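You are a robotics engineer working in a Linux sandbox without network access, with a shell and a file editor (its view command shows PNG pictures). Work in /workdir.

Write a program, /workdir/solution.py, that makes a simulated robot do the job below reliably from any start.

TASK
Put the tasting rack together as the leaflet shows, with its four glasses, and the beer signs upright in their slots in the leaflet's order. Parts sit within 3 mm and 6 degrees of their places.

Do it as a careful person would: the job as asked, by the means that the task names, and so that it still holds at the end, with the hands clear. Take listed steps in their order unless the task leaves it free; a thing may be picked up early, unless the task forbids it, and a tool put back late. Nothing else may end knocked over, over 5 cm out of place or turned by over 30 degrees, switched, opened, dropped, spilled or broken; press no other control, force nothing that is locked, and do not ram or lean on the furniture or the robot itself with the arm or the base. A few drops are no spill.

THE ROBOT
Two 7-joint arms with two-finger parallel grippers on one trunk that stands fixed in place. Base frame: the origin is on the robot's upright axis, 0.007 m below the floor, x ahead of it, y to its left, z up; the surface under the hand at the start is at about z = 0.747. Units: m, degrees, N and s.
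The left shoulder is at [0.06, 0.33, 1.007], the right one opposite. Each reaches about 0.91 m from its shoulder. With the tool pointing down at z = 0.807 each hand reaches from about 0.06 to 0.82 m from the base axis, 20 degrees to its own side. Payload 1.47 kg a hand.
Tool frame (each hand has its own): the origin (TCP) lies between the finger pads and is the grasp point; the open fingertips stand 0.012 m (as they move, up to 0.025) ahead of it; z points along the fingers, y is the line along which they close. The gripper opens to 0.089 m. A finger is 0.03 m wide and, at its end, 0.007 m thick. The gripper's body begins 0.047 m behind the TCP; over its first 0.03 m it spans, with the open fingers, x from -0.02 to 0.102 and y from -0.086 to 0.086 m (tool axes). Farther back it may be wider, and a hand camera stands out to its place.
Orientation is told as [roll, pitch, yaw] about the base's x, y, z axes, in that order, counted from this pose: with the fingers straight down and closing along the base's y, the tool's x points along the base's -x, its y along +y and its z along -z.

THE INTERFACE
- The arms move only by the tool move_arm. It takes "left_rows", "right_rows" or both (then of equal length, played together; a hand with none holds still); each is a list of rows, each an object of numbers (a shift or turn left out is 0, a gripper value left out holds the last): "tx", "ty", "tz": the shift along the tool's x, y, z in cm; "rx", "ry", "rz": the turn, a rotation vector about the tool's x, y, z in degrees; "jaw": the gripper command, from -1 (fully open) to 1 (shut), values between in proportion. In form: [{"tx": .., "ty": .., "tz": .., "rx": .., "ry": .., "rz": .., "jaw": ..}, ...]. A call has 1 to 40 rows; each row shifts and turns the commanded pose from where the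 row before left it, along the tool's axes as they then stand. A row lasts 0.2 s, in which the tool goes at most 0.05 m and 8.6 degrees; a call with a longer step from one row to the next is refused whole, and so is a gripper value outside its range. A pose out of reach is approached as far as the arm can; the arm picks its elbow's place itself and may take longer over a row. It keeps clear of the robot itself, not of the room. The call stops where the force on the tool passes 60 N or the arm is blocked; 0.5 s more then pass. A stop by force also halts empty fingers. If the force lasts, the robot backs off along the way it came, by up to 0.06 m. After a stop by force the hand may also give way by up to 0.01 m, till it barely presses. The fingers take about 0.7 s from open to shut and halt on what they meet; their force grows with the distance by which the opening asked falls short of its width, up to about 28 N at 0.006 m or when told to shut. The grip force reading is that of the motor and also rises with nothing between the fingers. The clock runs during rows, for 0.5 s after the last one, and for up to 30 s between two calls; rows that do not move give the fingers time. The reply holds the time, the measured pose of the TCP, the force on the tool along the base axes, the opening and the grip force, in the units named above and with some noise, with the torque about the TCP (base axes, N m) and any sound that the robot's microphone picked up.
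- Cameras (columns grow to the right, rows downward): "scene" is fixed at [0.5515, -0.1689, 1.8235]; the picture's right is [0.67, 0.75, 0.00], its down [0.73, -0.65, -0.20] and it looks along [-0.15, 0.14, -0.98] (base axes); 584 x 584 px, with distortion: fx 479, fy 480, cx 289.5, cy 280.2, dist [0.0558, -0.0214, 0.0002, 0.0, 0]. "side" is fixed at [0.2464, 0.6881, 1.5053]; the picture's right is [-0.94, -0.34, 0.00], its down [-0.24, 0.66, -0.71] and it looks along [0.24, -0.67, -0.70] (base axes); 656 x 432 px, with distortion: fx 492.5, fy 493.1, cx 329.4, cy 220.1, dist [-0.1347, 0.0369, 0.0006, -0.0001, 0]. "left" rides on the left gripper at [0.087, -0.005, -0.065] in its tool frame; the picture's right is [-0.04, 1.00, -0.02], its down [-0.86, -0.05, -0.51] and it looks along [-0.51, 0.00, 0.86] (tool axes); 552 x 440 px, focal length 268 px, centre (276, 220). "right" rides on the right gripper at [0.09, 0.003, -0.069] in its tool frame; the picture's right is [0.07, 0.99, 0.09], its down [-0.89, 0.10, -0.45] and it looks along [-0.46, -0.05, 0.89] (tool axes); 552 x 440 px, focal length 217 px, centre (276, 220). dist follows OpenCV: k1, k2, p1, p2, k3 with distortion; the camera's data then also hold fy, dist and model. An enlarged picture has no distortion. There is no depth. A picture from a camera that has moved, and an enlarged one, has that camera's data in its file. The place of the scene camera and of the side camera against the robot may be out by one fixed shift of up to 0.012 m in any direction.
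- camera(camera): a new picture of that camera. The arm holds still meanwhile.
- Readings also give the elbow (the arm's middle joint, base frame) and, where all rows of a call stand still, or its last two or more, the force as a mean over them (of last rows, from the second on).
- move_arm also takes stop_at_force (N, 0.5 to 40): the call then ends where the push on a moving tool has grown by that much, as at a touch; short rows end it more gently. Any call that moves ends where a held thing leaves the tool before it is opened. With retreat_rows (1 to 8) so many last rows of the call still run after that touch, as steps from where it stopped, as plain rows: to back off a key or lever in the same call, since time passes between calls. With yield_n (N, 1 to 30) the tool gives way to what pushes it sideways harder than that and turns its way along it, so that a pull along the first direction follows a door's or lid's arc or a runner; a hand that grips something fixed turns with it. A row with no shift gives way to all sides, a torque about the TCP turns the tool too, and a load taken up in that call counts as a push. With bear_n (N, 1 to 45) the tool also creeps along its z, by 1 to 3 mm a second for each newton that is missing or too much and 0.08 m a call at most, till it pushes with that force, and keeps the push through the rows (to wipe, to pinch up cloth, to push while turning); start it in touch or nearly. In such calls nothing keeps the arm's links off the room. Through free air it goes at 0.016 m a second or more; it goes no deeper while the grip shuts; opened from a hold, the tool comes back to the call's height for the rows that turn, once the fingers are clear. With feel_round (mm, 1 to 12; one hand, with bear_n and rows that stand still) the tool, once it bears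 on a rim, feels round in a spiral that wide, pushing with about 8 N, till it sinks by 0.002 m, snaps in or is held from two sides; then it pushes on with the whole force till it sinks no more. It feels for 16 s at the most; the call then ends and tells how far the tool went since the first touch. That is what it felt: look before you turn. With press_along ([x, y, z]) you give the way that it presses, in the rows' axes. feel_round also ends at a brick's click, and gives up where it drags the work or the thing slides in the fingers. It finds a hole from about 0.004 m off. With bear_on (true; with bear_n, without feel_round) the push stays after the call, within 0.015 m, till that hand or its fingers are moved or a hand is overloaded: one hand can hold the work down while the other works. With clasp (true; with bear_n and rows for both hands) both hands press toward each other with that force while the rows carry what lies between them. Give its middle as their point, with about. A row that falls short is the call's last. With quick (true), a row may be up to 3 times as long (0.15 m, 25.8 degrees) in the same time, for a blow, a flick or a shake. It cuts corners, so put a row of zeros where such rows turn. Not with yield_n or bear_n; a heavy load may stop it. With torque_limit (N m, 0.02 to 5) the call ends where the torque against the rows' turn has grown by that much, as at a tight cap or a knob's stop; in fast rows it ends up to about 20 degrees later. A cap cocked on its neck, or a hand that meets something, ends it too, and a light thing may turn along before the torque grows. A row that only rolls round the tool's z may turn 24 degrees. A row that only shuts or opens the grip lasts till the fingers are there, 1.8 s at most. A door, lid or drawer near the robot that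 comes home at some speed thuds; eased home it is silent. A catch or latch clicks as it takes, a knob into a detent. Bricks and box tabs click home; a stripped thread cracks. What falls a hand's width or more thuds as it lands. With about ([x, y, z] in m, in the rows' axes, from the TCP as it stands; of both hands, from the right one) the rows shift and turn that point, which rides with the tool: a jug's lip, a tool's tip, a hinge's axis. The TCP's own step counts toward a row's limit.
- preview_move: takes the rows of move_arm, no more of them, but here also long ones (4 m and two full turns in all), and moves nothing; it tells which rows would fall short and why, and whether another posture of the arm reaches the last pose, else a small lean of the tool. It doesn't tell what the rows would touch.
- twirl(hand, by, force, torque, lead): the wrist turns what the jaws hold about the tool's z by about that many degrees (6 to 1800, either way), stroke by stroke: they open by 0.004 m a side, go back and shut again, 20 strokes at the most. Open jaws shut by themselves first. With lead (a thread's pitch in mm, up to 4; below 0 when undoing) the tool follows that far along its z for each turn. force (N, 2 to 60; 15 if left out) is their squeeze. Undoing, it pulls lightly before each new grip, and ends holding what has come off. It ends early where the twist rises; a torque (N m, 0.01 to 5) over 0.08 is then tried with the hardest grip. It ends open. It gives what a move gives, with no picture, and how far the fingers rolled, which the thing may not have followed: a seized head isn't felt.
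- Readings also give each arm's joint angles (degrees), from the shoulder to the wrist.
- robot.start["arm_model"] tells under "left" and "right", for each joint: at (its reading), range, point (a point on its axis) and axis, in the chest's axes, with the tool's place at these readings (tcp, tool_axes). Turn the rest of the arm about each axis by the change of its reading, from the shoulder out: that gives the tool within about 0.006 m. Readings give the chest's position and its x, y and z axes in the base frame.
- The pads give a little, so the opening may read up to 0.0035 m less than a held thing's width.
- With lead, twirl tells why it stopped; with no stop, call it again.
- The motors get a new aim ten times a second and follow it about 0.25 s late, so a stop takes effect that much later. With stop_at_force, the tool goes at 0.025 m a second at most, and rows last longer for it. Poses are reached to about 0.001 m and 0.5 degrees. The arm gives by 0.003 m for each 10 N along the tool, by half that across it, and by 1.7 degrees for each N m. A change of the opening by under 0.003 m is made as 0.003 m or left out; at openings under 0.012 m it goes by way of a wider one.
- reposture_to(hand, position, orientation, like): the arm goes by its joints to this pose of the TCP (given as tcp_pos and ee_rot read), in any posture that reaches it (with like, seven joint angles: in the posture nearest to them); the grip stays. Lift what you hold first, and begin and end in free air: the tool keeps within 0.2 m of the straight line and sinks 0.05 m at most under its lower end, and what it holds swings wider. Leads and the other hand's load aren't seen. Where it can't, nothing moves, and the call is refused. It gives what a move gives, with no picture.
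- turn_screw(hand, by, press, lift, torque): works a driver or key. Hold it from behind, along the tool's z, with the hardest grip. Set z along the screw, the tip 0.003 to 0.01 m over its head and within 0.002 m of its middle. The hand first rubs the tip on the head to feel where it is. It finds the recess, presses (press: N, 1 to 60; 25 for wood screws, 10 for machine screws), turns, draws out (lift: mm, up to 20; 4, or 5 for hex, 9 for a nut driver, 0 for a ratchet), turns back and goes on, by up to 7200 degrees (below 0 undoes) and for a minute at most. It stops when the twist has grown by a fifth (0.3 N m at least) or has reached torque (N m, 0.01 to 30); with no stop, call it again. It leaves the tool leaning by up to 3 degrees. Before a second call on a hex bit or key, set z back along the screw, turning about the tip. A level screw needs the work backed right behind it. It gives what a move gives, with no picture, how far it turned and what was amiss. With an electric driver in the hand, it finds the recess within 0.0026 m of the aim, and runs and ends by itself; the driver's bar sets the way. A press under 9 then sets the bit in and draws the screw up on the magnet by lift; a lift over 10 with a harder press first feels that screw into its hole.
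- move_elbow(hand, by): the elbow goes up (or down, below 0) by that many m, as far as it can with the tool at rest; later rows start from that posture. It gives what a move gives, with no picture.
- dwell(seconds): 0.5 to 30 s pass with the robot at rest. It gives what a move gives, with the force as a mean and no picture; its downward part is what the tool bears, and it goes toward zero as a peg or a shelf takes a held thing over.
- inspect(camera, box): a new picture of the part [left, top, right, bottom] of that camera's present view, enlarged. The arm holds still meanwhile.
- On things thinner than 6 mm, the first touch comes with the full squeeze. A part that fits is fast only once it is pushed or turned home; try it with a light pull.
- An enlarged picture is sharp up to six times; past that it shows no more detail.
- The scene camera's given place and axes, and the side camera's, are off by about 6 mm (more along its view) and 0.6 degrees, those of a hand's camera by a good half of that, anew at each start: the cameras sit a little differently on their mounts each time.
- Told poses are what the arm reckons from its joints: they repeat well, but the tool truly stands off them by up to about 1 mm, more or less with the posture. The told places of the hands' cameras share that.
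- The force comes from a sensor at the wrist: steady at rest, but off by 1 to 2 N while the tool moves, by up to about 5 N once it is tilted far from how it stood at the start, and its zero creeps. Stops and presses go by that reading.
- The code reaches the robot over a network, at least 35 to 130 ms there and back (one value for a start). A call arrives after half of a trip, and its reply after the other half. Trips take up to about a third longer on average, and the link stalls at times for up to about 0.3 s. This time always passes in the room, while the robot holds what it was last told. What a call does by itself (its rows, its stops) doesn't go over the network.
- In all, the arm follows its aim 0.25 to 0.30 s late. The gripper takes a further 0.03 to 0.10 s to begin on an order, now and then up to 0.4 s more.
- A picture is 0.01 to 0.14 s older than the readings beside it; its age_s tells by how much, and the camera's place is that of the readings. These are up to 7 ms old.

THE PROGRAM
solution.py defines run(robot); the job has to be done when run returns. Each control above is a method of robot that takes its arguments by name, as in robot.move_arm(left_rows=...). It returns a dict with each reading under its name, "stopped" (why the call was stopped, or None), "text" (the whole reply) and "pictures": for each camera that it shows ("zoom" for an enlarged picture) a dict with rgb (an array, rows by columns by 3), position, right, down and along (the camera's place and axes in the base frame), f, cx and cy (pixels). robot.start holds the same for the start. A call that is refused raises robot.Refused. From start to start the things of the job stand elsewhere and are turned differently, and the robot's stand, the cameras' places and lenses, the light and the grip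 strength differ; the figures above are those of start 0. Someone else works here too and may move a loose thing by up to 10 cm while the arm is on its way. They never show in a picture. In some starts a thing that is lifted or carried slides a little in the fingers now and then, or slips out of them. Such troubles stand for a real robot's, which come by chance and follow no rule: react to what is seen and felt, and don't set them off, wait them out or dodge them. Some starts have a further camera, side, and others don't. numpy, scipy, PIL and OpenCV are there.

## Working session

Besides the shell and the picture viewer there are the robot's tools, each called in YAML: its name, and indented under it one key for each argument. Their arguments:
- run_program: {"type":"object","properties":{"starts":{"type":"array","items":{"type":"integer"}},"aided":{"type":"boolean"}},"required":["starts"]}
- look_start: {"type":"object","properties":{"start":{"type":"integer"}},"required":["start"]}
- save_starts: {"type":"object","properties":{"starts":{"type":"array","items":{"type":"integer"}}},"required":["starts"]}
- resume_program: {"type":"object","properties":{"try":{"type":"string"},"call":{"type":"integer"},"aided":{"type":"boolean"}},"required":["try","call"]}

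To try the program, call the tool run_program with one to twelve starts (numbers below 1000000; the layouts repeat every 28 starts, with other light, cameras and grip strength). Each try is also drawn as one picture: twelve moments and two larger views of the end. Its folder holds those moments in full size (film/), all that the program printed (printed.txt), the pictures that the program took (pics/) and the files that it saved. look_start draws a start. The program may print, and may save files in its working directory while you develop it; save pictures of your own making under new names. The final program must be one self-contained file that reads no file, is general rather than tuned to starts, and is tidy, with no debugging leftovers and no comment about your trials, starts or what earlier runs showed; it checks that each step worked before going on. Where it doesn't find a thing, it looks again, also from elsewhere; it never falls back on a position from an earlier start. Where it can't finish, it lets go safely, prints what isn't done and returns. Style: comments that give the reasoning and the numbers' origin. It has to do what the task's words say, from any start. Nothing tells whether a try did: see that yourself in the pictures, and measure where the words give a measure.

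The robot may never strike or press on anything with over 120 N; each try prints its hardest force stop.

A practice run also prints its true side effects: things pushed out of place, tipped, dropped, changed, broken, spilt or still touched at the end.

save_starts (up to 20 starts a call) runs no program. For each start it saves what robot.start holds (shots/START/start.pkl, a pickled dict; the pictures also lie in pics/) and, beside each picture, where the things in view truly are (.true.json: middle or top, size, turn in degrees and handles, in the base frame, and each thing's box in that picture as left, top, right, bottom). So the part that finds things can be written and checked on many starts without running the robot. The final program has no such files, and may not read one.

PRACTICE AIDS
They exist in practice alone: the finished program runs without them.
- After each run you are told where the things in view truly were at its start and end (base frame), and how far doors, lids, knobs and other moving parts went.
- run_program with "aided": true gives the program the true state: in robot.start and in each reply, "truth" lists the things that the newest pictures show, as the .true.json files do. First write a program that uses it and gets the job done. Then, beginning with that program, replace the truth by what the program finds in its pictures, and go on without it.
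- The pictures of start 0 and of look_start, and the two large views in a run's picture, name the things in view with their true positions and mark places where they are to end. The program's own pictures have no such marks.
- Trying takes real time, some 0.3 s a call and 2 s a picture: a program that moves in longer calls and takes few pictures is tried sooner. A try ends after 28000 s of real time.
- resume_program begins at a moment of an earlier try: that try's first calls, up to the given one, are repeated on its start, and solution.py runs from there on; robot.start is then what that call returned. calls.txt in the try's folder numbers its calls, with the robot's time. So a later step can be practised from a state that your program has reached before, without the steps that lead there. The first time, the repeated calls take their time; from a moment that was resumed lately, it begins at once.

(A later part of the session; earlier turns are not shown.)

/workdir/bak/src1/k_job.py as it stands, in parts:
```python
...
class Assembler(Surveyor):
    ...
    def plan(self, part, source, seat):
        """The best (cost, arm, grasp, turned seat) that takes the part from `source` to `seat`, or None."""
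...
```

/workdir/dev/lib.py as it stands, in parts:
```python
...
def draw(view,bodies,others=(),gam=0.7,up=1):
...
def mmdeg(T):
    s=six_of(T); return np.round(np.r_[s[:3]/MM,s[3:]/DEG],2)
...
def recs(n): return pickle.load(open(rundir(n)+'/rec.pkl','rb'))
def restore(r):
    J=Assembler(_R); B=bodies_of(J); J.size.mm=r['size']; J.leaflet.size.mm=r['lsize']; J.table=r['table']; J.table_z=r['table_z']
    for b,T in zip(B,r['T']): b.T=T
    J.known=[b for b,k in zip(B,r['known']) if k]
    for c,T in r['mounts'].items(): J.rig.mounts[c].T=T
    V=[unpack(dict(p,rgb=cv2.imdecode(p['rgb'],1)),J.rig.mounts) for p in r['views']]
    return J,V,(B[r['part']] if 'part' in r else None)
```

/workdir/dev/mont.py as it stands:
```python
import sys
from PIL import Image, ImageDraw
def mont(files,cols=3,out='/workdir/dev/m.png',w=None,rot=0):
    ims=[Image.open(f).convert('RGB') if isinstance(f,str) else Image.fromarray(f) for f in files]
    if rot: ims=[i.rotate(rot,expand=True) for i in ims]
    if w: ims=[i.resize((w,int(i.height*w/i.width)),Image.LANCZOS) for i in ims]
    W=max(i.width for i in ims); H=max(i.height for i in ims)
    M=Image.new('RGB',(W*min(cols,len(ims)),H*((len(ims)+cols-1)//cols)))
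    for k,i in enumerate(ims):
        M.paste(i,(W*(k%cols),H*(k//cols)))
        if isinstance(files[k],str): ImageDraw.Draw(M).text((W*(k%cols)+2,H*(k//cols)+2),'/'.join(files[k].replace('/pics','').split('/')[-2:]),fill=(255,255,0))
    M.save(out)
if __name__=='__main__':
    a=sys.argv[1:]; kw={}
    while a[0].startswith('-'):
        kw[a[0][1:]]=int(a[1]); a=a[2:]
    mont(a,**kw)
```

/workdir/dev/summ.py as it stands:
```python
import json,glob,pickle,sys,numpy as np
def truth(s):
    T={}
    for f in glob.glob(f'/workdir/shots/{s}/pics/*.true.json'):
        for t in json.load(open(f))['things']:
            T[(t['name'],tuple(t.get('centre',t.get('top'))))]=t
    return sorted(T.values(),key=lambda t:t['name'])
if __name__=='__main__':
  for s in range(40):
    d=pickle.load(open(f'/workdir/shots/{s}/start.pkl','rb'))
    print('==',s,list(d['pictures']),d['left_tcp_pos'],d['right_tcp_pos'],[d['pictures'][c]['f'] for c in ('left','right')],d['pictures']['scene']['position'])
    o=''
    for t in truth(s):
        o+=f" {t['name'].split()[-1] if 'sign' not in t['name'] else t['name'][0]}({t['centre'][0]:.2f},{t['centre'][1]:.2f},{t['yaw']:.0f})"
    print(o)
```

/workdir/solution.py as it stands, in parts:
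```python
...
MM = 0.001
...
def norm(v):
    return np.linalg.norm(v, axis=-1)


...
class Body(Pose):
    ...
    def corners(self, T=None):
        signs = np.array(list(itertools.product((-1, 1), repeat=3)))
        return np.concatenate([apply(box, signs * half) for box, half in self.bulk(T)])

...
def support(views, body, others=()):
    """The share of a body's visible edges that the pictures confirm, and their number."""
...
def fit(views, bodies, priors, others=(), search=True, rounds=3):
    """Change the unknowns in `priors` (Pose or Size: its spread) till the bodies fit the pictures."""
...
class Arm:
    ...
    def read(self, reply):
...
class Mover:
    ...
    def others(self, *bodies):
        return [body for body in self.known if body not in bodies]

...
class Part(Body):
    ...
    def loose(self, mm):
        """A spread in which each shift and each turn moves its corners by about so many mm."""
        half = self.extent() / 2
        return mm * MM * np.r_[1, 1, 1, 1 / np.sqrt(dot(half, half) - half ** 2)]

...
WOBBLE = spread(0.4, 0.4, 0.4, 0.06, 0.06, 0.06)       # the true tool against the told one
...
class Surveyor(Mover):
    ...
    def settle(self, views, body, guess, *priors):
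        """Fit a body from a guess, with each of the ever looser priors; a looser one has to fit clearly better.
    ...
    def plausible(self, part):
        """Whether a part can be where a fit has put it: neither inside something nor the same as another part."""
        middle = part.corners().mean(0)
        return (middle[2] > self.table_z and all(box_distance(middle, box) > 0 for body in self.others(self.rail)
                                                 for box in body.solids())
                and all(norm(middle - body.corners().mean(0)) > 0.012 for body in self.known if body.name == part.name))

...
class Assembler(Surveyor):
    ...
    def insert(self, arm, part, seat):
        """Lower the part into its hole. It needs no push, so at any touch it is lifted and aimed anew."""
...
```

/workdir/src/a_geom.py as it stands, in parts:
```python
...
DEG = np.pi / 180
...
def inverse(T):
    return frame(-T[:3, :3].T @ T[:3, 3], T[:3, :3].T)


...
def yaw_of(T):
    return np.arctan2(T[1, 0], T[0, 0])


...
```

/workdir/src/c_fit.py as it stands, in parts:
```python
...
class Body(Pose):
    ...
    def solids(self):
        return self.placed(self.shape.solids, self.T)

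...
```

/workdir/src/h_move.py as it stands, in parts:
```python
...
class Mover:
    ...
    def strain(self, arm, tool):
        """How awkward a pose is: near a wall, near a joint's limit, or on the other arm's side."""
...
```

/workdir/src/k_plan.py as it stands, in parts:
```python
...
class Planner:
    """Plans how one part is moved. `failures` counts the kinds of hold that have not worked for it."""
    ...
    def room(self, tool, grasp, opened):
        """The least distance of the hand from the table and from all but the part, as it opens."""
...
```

View /workdir/runs/019_start57/film.png

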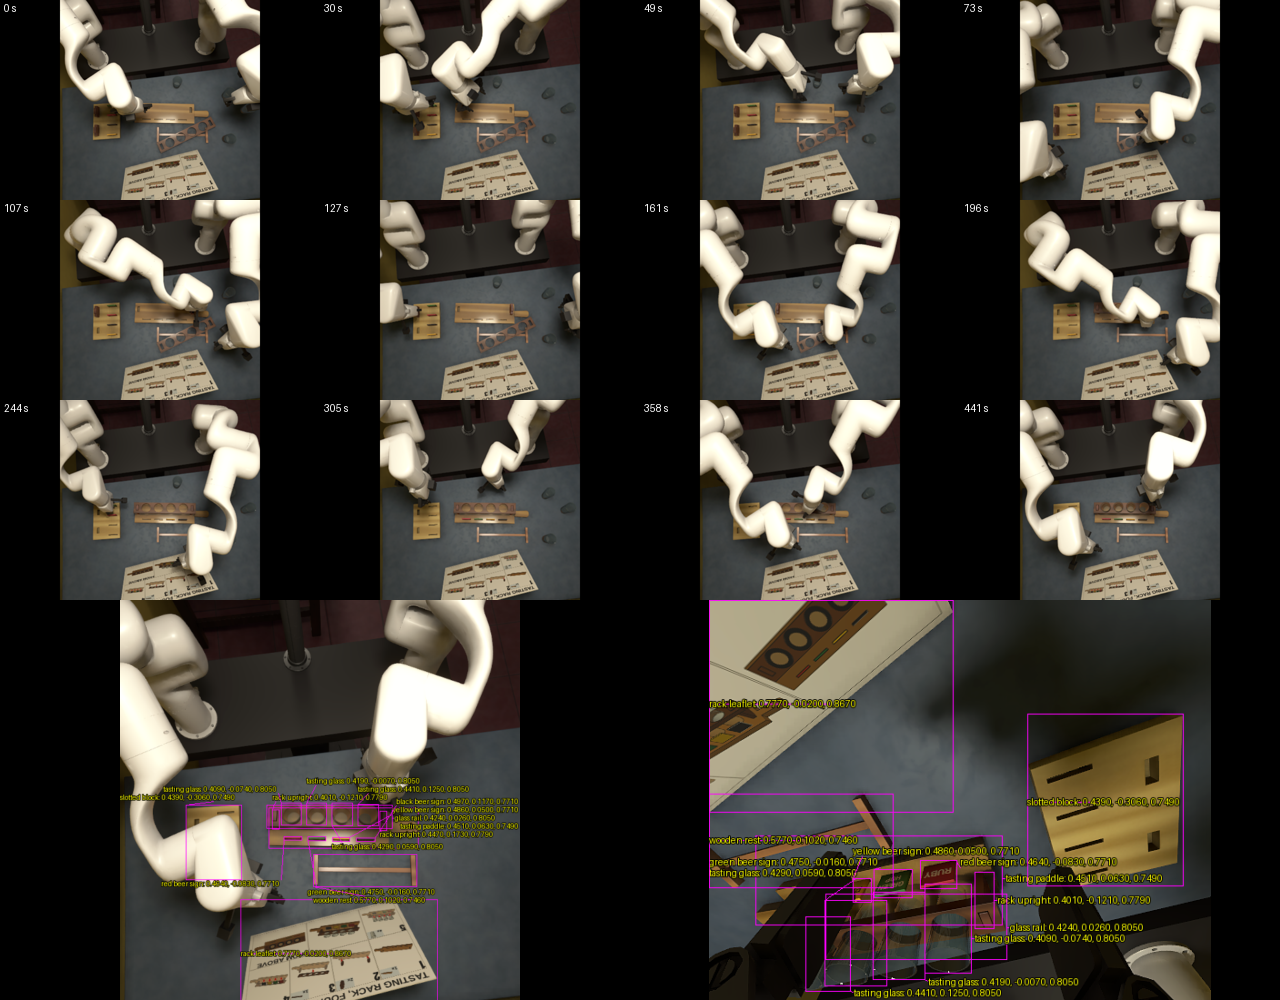

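```bash
cd /workdir && cp solution.py bak/solution_019.py && python3 - <<'E'
import sys; sys.path.insert(0,'dev')
from summ import truth
import numpy as np
for s in range(0,12):
    T=truth(s)
    T=T.values() if isinstance(T,dict) else T
    print(s,[(t['name'],t['size']) for t in T if t['name'] in('wooden rest','glass rail')])
E
cat > dev/t12.py <<'E'
exec(open('/workdir/dev/lib.py').read())
out=[]
for run in sys.argv[1:]:
    R=recs(run)
    for i,r in enumerate(R):
        if r['tag']!='guess': continue
        J,V,p=restore(r)
        if p.name=='rail' or not V: continue
        J.settle(V,p,p.T,p.loose(1.5),p.loose(5)); s0=J.settle(V,p,p.T,p.loose(0.8))
        if s0<0.5: continue
        TR=[t for t in r['truth'] if t['name'].endswith(p.name)]
        c=p.corners(); c=(c.min(0)+c.max(0))/2
        e=min([norm(c-t['centre']) for t in TR] or [9])/MM
        a=[(v.cam[0],'%.2f/%d'%support([v],p,J.known)) for v in V]
        fit(V,[p],{p:p.loose(0.8),**{v.wobble:WOBBLE*(3 if v.cam=='scene' else 1.5) for v in V}},J.others(p))
        sh,n=support(V,p,J.known)
        print(run,i,p.name[0],'T' if e<5 else 'F','e%.0f'%e,'pl%d'%J.plausible(p),'%.2f -> %.2f'%(s0,sh*n/(n+6)),' '.join(x+y for x,y in a),'|',' '.join(v.cam[0]+'%.2f'%support([v],p,J.known)[0] for v in V),np.round(p.T[2,:3],1),'low %.0f'%((p.corners()[:,2].min()-J.table_z)/MM))
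E
python3 dev/t12.py 18_0 18_1 > /tmp/a.txt & python3 dev/t12.py 18_2 18_23 > /tmp/b.txt; wait; cat /tmp/a.txt /tmp/b.txt | sort -k4,4 -k7,7 | cut -c1-150
```

```text
0 [('glass rail', [0.34, 0.06, 0.012]), ('wooden rest', [0.251, 0.074, 0.011])]
1 [('glass rail', [0.336, 0.059, 0.012]), ('wooden rest', [0.283, 0.083, 0.012])]
2 [('glass rail', [0.326, 0.057, 0.012]), ('wooden rest', [0.274, 0.081, 0.012])]
3 [('glass rail', [0.354, 0.062, 0.013]), ('wooden rest', [0.283, 0.083, 0.012])]
4 [('glass rail', [0.322, 0.057, 0.012]), ('wooden rest', [0.286, 0.084, 0.013])]
5 [('glass rail', [0.324, 0.057, 0.012]), ('wooden rest', [0.261, 0.077, 0.011])]
6 [('glass rail', [0.348, 0.061, 0.013]), ('wooden rest', [0.289, 0.085, 0.012])]
7 [('glass rail', [0.317, 0.056, 0.012]), ('wooden rest', [0.276, 0.081, 0.013])]
8 [('glass rail', [0.33, 0.058, 0.012]), ('wooden rest', [0.287, 0.084, 0.013])]
9 [('glass rail', [0.355, 0.062, 0.013]), ('wooden rest', [0.256, 0.075, 0.013])]
10 [('glass rail', [0.346, 0.061, 0.013]), ('wooden rest', [0.292, 0.086, 0.013])]
11 [('glass rail', [0.308, 0.054, 0.011]), ('wooden rest', [0.276, 0.081, 0.012])]
18_0 141 s F e178 pl1 0.50 -> 0.48 r0.55/66 | r0.52 [0.3 0.  0.9] low -4
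18_0 59 s F e62 pl1 0.50 -> 0.52 l0.52/44 r0.54/73 | l0.55 r0.55 [-0.9  0.2  0.5] low 25
18_0 95 s F e173 pl1 0.50 -> 0.54 l0.62/60 r0.39/37 s0.50/33 | l0.67 r0.46 s0.50 [-0.   0.3  1. ] low 13
18_0 20 u F e769 pl1 0.51 -> 0.51 l0.54/93 | l0.54 [-0.6  0.6  0.5] low 5
18_1 111 s F e93 pl1 0.51 -> 0.50 l0.79/62 r0.39/93 | l0.79 r0.38 [-0.8  0.6  0.2] low 6
18_1 153 s F e62 pl1 0.51 -> 0.57 l0.82/49 r0.32/65 | l0.82 r0.42 [-0.1 -0.8 -0.6] low 1
18_0 70 s F e26 pl1 0.52 -> 0.57 r0.53/33 s0.56/56 | r0.53 s0.65 [-0.8  0.5  0.3] low 1
18_1 122 s F e130 pl1 0.52 -> 0.55 r0.55/93 | r0.58 [0.1 0.1 1. ] low -4
18_1 171 s F e162 pl1 0.52 -> 0.58 l0.74/77 s0.38/66 | l0.75 s0.47 [0.2 0.1 1. ] low -1
18_1 47 s F e159 pl1 0.52 -> 0.57 l0.62/55 r0.49/34 | l0.67 r0.45 [-0.1  0.9  0.5] low -2
18_1 52 s F e130 pl1 0.52 -> 0.52 l0.56/66 | l0.56 [-0.1 -0.1  1. ] low -5
18_2 50 s F e30 pl1 0.52 -> 0.53 l0.69/24 r0.48/66 | l0.62 r0.48 [ 0. -0.  1.] low 38
18_2 54 s F e78 pl1 0.52 -> 0.54 l0.44/55 r0.78/15 s0.70/10 | l0.44 r0.67 s1.00 [-1. -0. -0.] low 17
18_0 65 s F e68 pl1 0.53 -> 0.51 l0.40/45 r0.73/38 | l0.43 r0.68 [-0.  -0.1  1. ] low 5
18_1 150 s F e11 pl1 0.53 -> 0.56 l0.38/61 r0.70/93 | l0.56 r0.60 [-1. -0.  0.] low 18
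18_1 156 s F e83 pl1 0.53 -> 0.53 l0.00/0 r0.59/54 s0.00/0 | l0.00 r0.59 s0.00 [-0.  -0.2 -1. ] low 4
18_1 38 s F e140 pl1 0.53 -> 0.57 l0.85/46 r0.37/54 | l0.91 r0.39 [ 0.9 -0.5  0.1] low -5
18_23 103 s F e156 pl1 0.53 -> 0.50 l0.57/93 | l0.53 [0.  0.6 0.8] low 0
18_23 120 s F e160 pl1 0.53 -> 0.54 l0.47/78 r0.68/46 | l0.47 r0.70 [ 0.  -0.8 -0.6] low 4
18_23 123 s F e160 pl1 0.53 -> 0.53 l0.54/78 r0.58/46 | l0.52 r0.61 [-0.  -0.9 -0.5] low -0
18_23 96 s F e163 pl1 0.53 -> 0.51 l0.47/93 r0.69/43 | l0.44 r0.67 [-0.  -0.8 -0.6] low 2
18_0 144 s F e194 pl1 0.54 -> 0.56 l0.43/76 r0.80/15 s0.63/55 | l0.45 r0.88 s0.63 [0.  0.9 0.5] low 6
18_0 23 u F e9 pl1 0.54 -> 0.52 r0.46/57 s0.74/52 | r0.41 s0.80 [ 0. -1.  0.] low -1
18_0 66 s F e171 pl1 0.54 -> 0.54 l0.62/40 | l0.62 [0. 0. 1.] low 8
18_0 76 s F e225 pl1 0.54 -> 0.51 l0.62/86 r0.50/63 | l0.57 r0.49 [0.  0.5 0.9] low -0
18_0 77 s F e198 pl1 0.54 -> 0.55 l0.73/65 r0.44/93 | l0.73 r0.46 [-0.1 -0.4  0.9] low 4
18_0 92 s F e234 pl1 0.54 -> 0.60 l0.61/92 r0.52/85 | l0.68 r0.56 [-0.6  0.8  0.1] low 4
18_1 173 s F e39 pl1 0.54 -> 0.54 r0.59/66 | r0.59 [ 0.  -0.2 -1. ] low 19
18_1 88 s F e104 pl1 0.54 -> 0.55 l0.56/28 r0.64/30 s0.00/0 | l0.55 r0.67 s0.00 [ 0.  -0.2  1. ] low 17
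18_0 140 s F e166 pl1 0.55 -> 0.56 l0.72/64 r0.45/41 | l0.75 r0.41 [-0.   0.2  1. ] low -4
18_0 63 s F e8 pl1 0.55 -> 0.55 l0.60/63 r0.55/66 | l0.62 r0.53 [ 0.  -1.   0.2] low -0
18_1 167 s F e73 pl1 0.55 -> 0.54 l0.69/60 r0.47/93 s0.57/14 | l0.64 r0.47 s0.69 [-0.  -0.2  1. ] low 10
18_23 27 u F e258 pl1 0.55 -> 0.46 l0.45/87 s0.71/50 | l0.44 s0.52 [ 1.   0.2 -0.1] low -2
18_0 58 s F e6 pl1 0.57 -> 0.54 l0.56/63 r0.63/66 | l0.51 r0.62 [-0.1  1.   0.2] low -5
18_1 149 s F e66 pl1 0.57 -> 0.53 l0.48/59 r0.68/93 | l0.40 r0.66 [-0. -0.  1.] low -2
18_1 45 s F e134 pl1 0.57 -> 0.53 r0.61/78 | r0.57 [-0.   0.7  0.7] low 2
18_23 114 s F e133 pl1 0.57 -> 0.58 l0.50/46 r0.68/45 | l0.50 r0.70 [0.1 0.  1. ] low -2
18_23 153 s F e154 pl1 0.58 -> 0.58 l0.64/55 | l0.64 [0.4 0.3 0.9] low 5
18_1 123 s F e124 pl1 0.59 -> 0.59 r0.63/93 | r0.63 [-0.1 -0.1  1. ] low -4
18_1 49 s F e170 pl1 0.61 -> 0.61 r0.67/65 | r0.67 [0.  0.3 1. ] low -4
18_1 147 s F e82 pl1 0.62 -> 0.62 l0.00/0 r0.69/53 s0.00/0 | l0.00 r0.69 s0.00 [-0.1 -0.3 -1. ] low 1
18_23 86 s F e158 pl1 0.62 -> 0.63 l0.70/46 | l0.71 [-0.5  0.1  0.9] low -5
18_23 83 s F e31 pl1 0.63 -> 0.63 l0.79/19 s0.64/34 | l0.79 s0.64 [ 0.  -0.1  1. ] low 17
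18_23 97 s F e119 pl0 0.63 -> 0.61 l0.73/38 | l0.71 [ 0.1 -0.9 -0.4] low -5
18_1 117 s F e130 pl0 0.64 -> 0.66 l0.77/25 r0.69/9 | l0.83 r0.61 [ 0.  -0.8 -0.7] low -12
18_1 102 s F e129 pl1 0.65 -> 0.65 r0.71/67 | r0.71 [-0.   0.1  1. ] low -2
18_0 82 s F e210 pl1 0.67 -> 0.64 r0.74/42 s0.75/13 | r0.71 s0.75 [-0.  -1.  -0.3] low 17
18_23 157 s F e98 pl1 0.68 -> 0.70 l0.74/65 | l0.76 [-0.1  0.   1. ] low -3
18_1 142 s F e83 pl1 0.70 -> 0.70 l0.00/0 r0.78/54 s0.00/0 | l0.00 r0.78 s0.00 [-0.  -0.2  1. ] low 3
18_23 26 u F e7 pl1 0.70 -> 0.72 r0.49/72 s0.97/66 | r0.52 s0.97 [-0.1 -1.   0.3] low -4
18_0 69 s F e163 pl1 0.72 -> 0.75 l0.78/63 | l0.82 [-0.   0.2  1. ] low -3
18_23 126 s F e20 pl1 0.73 -> 0.73 l1.00/16 | l1.00 [-0.  -0.2  1. ] low 7
18_2 9 u T e4 pl1 0.51 -> 0.48 l0.73/91 r0.30/85 | l0.73 r0.26 [-0.3  0.9 -0.1] low 1
18_1 112 s T e5 pl1 0.56 -> 0.54 l0.52/53 r0.61/44 s0.70/14 | l0.49 r0.58 s0.70 [1.  0.2 0. ] low -0
18_1 126 s T e2 pl1 0.66 -> 0.71 l1.00/39 r0.49/44 s0.62/27 | l1.00 r0.48 s0.84 [ 1. -0. -0.] low -2
18_1 157 s T e2 pl1 0.66 -> 0.91 l0.97/48 r1.00/35 s0.23/48 | l0.96 r1.00 s0.92 [-0.  0.  1.] low 10
18_1 41 s T e2 pl1 0.67 -> 0.79 l0.73/67 s0.67/32 | l0.78 s0.92 [ 0.  -0.1  1. ] low 7
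18_1 184 s T e3 pl1 0.72 -> 0.90 l0.89/48 r0.45/48 s0.91/48 | l1.00 r0.87 s0.93 [-0. -0.  1.] low 8
18_23 11 u T e2 pl1 0.73 -> 0.81 l0.58/98 r0.94/95 | l0.70 r0.98 [-0. -1.  0.] low -1
18_23 167 s T e1 pl1 0.73 -> 0.81 l0.83/63 r0.70/24 | l0.86 r0.87 [-0.  1. -0.] low 17
18_1 62 s T e2 pl1 0.79 -> 0.90 l0.97/67 r0.86/21 s0.60/32 | l0.99 r0.90 s0.92 [ 0.  -0.1  1. ] low 7
18_23 164 s T e1 pl1 0.79 -> 0.81 l0.84/55 r0.89/18 | l0.87 r0.89 [-0.   1.  -0.1] low 15
18_0 39 u T e1 pl1 0.80 -> 0.90 l0.74/61 r0.93/60 | l1.00 r0.91 [-0.  0.  1.] low 5
18_1 23 u T e1 pl1 0.83 -> 0.91 l0.97/80 r0.75/73 | l0.98 r0.91 [-0. -0.  1.] low 5
18_1 74 s T e1 pl1 0.83 -> 0.90 l0.64/44 r1.00/93 | l0.89 r0.97 [-0. -1. -0.] low -1
18_1 13 u T e1 pl1 0.84 -> 0.94 l0.80/64 r0.97/71 | l0.96 r1.00 [-0.  1.  0.] low 18
18_23 48 s T e1 pl1 0.84 -> 0.88 r0.89/93 s0.85/30 | r0.90 s0.96 [ 0.  1. -0.] low 0
18_0 109 s T e0 pl1 0.86 -> 0.90 l0.93/48 r0.83/63 s0.90/55 | l0.93 r0.90 s0.95 [-0.  1.  0.] low 0
18_0 27 u T e2 pl1 0.86 -> 0.88 r0.98/94 s0.81/82 | r0.96 s0.85 [ 0.3 -1.  -0. ] low -2
18_2 60 s T e1 pl1 0.86 -> 0.86 l0.97/48 s0.87/48 | l0.96 s0.87 [0.  0.1 1. ] low 8
18_0 52 s T e0 pl1 0.87 -> 0.89 l0.87/66 r0.94/92 | l0.88 r0.95 [ 0. -0. -1.] low -0
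18_0 53 s T e0 pl1 0.88 -> 0.92 l0.91/93 r0.90/91 | l0.96 r0.94 [ 0. -0. -1.] low -0
18_23 168 s T e1 pl1 0.88 -> 0.94 l1.00/65 r0.80/25 | l1.00 r1.00 [ 0.  1. -0.] low 16
18_0 145 s T e1 pl1 0.89 -> 0.87 r0.92/48 s1.00/33 | r0.90 s1.00 [-1. -0. -0.] low 1
18_0 176 s T e1 pl1 0.89 -> 0.90 l0.94/93 r0.94/16 | l0.95 r0.94 [ 0. -0. -1.] low 0
18_2 13 u T e0 pl1 0.89 -> 0.90 l0.88/67 r0.96/99 | l0.90 r0.96 [-0.  -0.9  0.4] low -1
18_2 23 u T e1 pl1 0.89 -> 0.88 l0.92/74 r0.92/73 | l0.96 r0.88 [0. 0. 1.] low 4
18_23 132 s T e1 pl1 0.89 -> 0.89 l0.97/55 r0.91/40 | l0.97 r0.91 [ 0.2 -0.   1. ] low 8
18_23 9 u T e1 pl1 0.91 -> 0.91 l0.94/97 r0.93/94 | l0.99 r0.88 [-0. -1.  0.] low -1
18_0 174 s T e1 pl1 0.92 -> 0.93 l0.96/93 r1.00/16 | l0.97 r1.00 [ 0. -0. -1.] low 0
18_0 175 s T e1 pl1 0.92 -> 0.92 l0.96/93 r1.00/16 | l0.96 r1.00 [-0. -0. -1.] low 0
18_2 89 s T e1 pl1 0.92 -> 0.92 l0.98/54 r0.95/75 | l0.98 r0.95 [-0.  1. -0.] low -1
18_23 62 s T e1 pl1 0.93 -> 0.93 l0.95/66 r0.99/93 | l0.93 r0.99 [-0. -1.  0.] low -0
18_0 164 s T e1 pl1 0.94 -> 0.94 l1.00/19 r1.00/76 | l1.00 r1.00 [ 0. -1. -0.] low -1
18_0 49 s T e1 pl1 0.94 -> 0.94 l0.97/93 r1.00/55 | l0.97 r1.00 [-0. -0.  1.] low -1
18_2 38 s T e1 pl1 0.94 -> 0.94 l1.00/38 r1.00/61 | l1.00 r1.00 [ 0. -1. -0.] low -0
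18_2 70 s T e1 pl1 0.94 -> 0.94 l0.98/48 r0.99/93 | l0.98 r0.99 [-0. -1.  0.] low -1
```

```bash
cd /workdir && cat > dev/t13.py <<'E'
exec(open('/workdir/dev/lib.py').read())
R=recs('18_23'); J,V,p=restore(R[168])
J.settle(V,p,p.T,p.loose(1.5),p.loose(5)); J.settle(V,p,p.T,p.loose(0.8))
print(mmdeg(inverse(J.paddle.T)@p.solids()[0][0]), p.T[:3,3], J.paddle.T[:3,3], yaw_of(J.paddle.T)/DEG)
for s in J.signs: print(mmdeg(inverse(J.paddle.T)@s.T))
mont([draw(v,[p]) for v in V],cols=2)
J.known.append(p)
P=Planner(J,p,collections.Counter()); out=[]
for g in P.grasps:
    T=p.T@g.T
    if T[2,2]<-0.5 and abs(T[2,1])<0.6:
        out.append((P.room(T,g,g.room)/MM,g.kind,[round(P.strain(a,T),1) for a in J.arms]))
for o in sorted(out,reverse=True)[:12]: print(o)
E
python3 dev/t13.py
```

```text
[ -30.9    -9.53    2.27   15.31 -119.67 -118.39] [0.4416 0.1047 0.7555] [0.4209 0.1325 0.7532] 90.43862271798189
[ 93.32 -34.32   0.05  -0.3    0.14   0.37]
[ 31.04 -34.11   0.09  -0.34   0.04   0.68]
[ -27.95  -20.44    2.38   15.31 -119.67 -118.39]
[ -92.85  -33.99   -0.06   -0.07    0.35 -179.62]
(np.float64(-2.081222629117809), (270, -126, 0), [np.float64(0.0), np.float64(inf)])
(np.float64(-2.081222629117809), (90, 126, 0), [np.float64(1.3), np.float64(inf)])
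(np.float64(-2.23142382265429), (90, 144, 0), [np.float64(1.2), np.float64(inf)])
(np.float64(-2.2502952291728624), (90, 144, 0), [np.float64(1.2), np.float64(inf)])
(np.float64(-4.345028592016235), (90, 144, 0), [np.float64(1.2), np.float64(inf)])
(np.float64(-4.843583689142429), (270, -126, 0), [np.float64(0.0), np.float64(inf)])
(np.float64(-4.843583689142429), (90, 126, 0), [np.float64(1.3), np.float64(inf)])
(np.float64(-5.091185568718008), (270, -108, 0), [np.float64(0.0), np.float64(0.6)])
(np.float64(-5.091185568718008), (90, 108, 0), [np.float64(1.0), np.float64(1.9)])
(np.float64(-5.213431079769785), (270, -90, 90), [np.float64(0.5), np.float64(0.6)])
(np.float64(-5.213431079769785), (90, 90, 90), [np.float64(0.0), np.float64(0.6)])
(np.float64(-5.246570713981928), (90, 144, 90), [np.float64(0.7), np.float64(inf)])
```

View /workdir/dev/m.png

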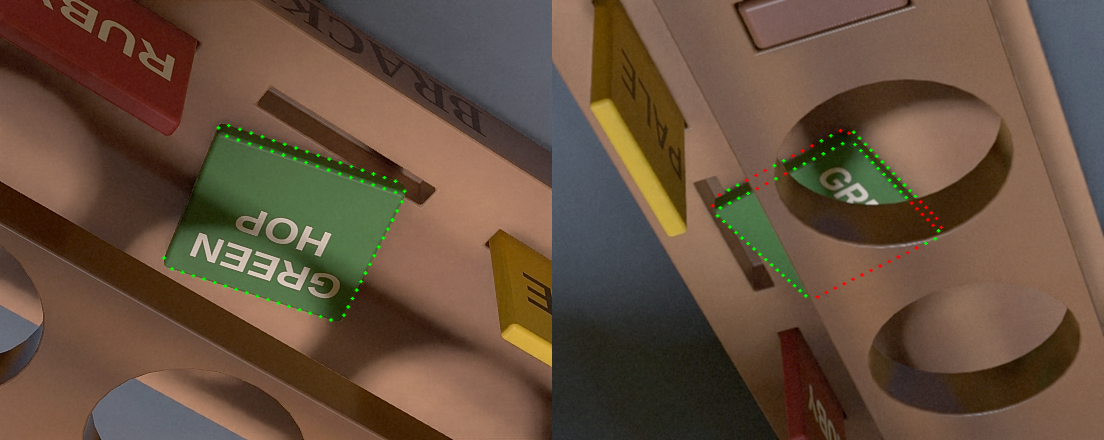

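```bash
cd /workdir && for f in runs/0{0,1}*/log.txt; do case $f in runs/018*) continue;; esac; python3 - $f <<'E'
import sys
L=open(sys.argv[1]).read().split('\n'); plan='';n=0
for l in L:
    if 'PLAN' in l: plan=l; n+=1
    if 'left the tool' in l or 'held thing left' in l or 'thing le' in l:
        if 'MISHAP' not in l: print(sys.argv[1][5:17],'plan#',n,plan[:34],'|',l[:48], 'saf' if 'stop_at' in l else '')
E
done
```

```text
013_start6/l plan# 6  122   228 PLAN sign ('2.52', 'rig |  131   244     r 22 [ 0.626 -0.168  0.916] e [-3 
013_start6/l plan# 6  122   228 PLAN sign ('2.52', 'rig | <run_path>.Mishap: the right arm stopped: stoppe 
014_start12/ plan# 6  116   206 PLAN sign ('1.50', 'rig |  124   220     r 17 [ 0.454 -0.293  0.858] e [-3 
014_start12/ plan# 6  116   206 PLAN sign ('1.50', 'rig | <run_path>.Mishap: the right arm stopped: stoppe 
017_start23/ plan# 1   36    80 PLAN upright 2.92 left  |   47   106     l 22 [0.401 0.039 0.883] e [ -0.9 Traceback (most recent call last):
  File "<stdin>", line 2, in <module>
FileNotFoundError: [Errno 2] No such file or directory: 'runs/00*/log.txt'
```

```bash
cd /workdir && ls -d runs/0* | wc -l; grep -h -B3 -m1 "held thing" runs/013_start6/log.txt runs/014_start12/log.txt runs/017_start23/log.txt | cut -c1-230; ls -d runs/0* | sed 's/runs\///' | tr '\n' ' '
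```

```text
54
 128   238     r 10 [ 0.658 -0.224  0.815] e [0.2 0.5 0.1] w20.7 F [ 0.   0.2 -0.3] M [-0.05, -0.01, 0.0] spin 236 elb 36 gap 402 {'stop_at_force': 6}  
 129   240     r 3 [ 0.658 -0.224  0.815] e [0.2 0.4 0.2] w5.2 F [-0.1  0.  -0.2] M [-0.01, -0.03, 0.0] spin 236 elb 36 gap 402   
 130   241     r 5 [ 0.658 -0.224  0.835] e [0.4 0.5 0.2] w5.2 F [-0.4 -0.2 -0.1] M [0.02, -0.07, 0.0] spin 236 elb 35 gap 402 {'stop_at_force': 20}  
 131   244     r 22 [ 0.626 -0.168  0.916] e [-369.6  206.4  -75.1] w0.0 F [-0.6  0.1  0.2] M [-0.03, -0.09, -0.01] spin 233 elb 30 gap 353  stopped in row 7 (right hand): the held thing left the tool; the commanded pose is now th
--
 121   216     r 10 [ 0.465 -0.323  0.798] e [ 0.3 -0.1 -0.4] w21.6 F [ 0.  -0.2  0.1] M [0.03, -0.01, -0.01] spin 243 elb -121 gap 285 {'stop_at_force': 6}  
 122   217     r 3 [ 0.465 -0.323  0.798] e [ 0.3 -0.2 -0.4] w5.3 F [-0.2 -0.2  0.2] M [0.03, -0.05, 0.0] spin 243 elb -121 gap 285   
 123   218     r 4 [ 0.464 -0.323  0.817] e [ 0.2 -0.5  0. ] w5.3 F [-0.2  0.4 -0.1] M [-0.06, -0.05, -0.01] spin 243 elb -117 gap 288 {'stop_at_force': 20}  
 124   220     r 17 [ 0.454 -0.293  0.858] e [-315.9  148.6  -34. ] w0.0 F [0.  0.3 0.1] M [-0.04, 0.0, -0.01] spin 241 elb -125 gap 280  stopped in row 5 (right hand): the held thing left the tool; the commanded pose is now the m
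--
  44    96     l 3 [ 0.402 -0.238  0.804] e [ 0.2 -0.3 -0.7] w11.2 F [-0.2  0.4 -0.2] M [0.04, -0.02, -0.01] spin 236 elb 30 edge 148 j3 29 gap 73   
  45    98     l 4 [ 0.402 -0.237  0.825] e [ 0.2 -0.3 -0.8] w11.2 F [ 0.1 -0.2 -0.3] M [0.02, 0.01, -0.02] spin 236 elb 31 edge 148 j3 32 gap 67 {'stop_at_force': 20}  
  46   103     r 23 [ 0.55  -0.35   1.017] e [ 0.   0.3 -0.9] w88.8 F [0.2 0.1 0. ] M [-0.02, 0.02, 0.0] spin 270 elb -1 edge -4 j3 -2 gap 54   
  47   106     l 22 [0.401 0.039 0.883] e [ -0.9 230.4 -48.4] w0.0 F [ 0.3 -0.1 -0.2] M [0.03, 0.06, -0.01] spin 211 elb 7 edge 411 j3 40 gap 242  stopped in row 12 (left hand): the held thing left the tool; the comma ['heard: thu
003_start0 004_start0 005_start0 006_start1 007_start36 008_start0 008_start13 009_start0 009_start13 010_start4 011_start4 012_start4 013_start1 013_start10 013_start11 013_start2 013_start6 013_start9 014_start0 014_start12 014_start14 014_start15 014_start16 014_start17 014_start19 014_start20 014_start21 014_start22 014_start5 014_start8 015_start19 015_start20 016_start20 016_start8 017_start13 017_start18 017_start19 017_start23 017_start24 017_start25 017_start26 017_start27 017_start3 017_start6 017_start7 017_start8 018_start0 018_start1 018_start2 018_start23 019_start56 019_start57 019_start58 019_start60 
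```

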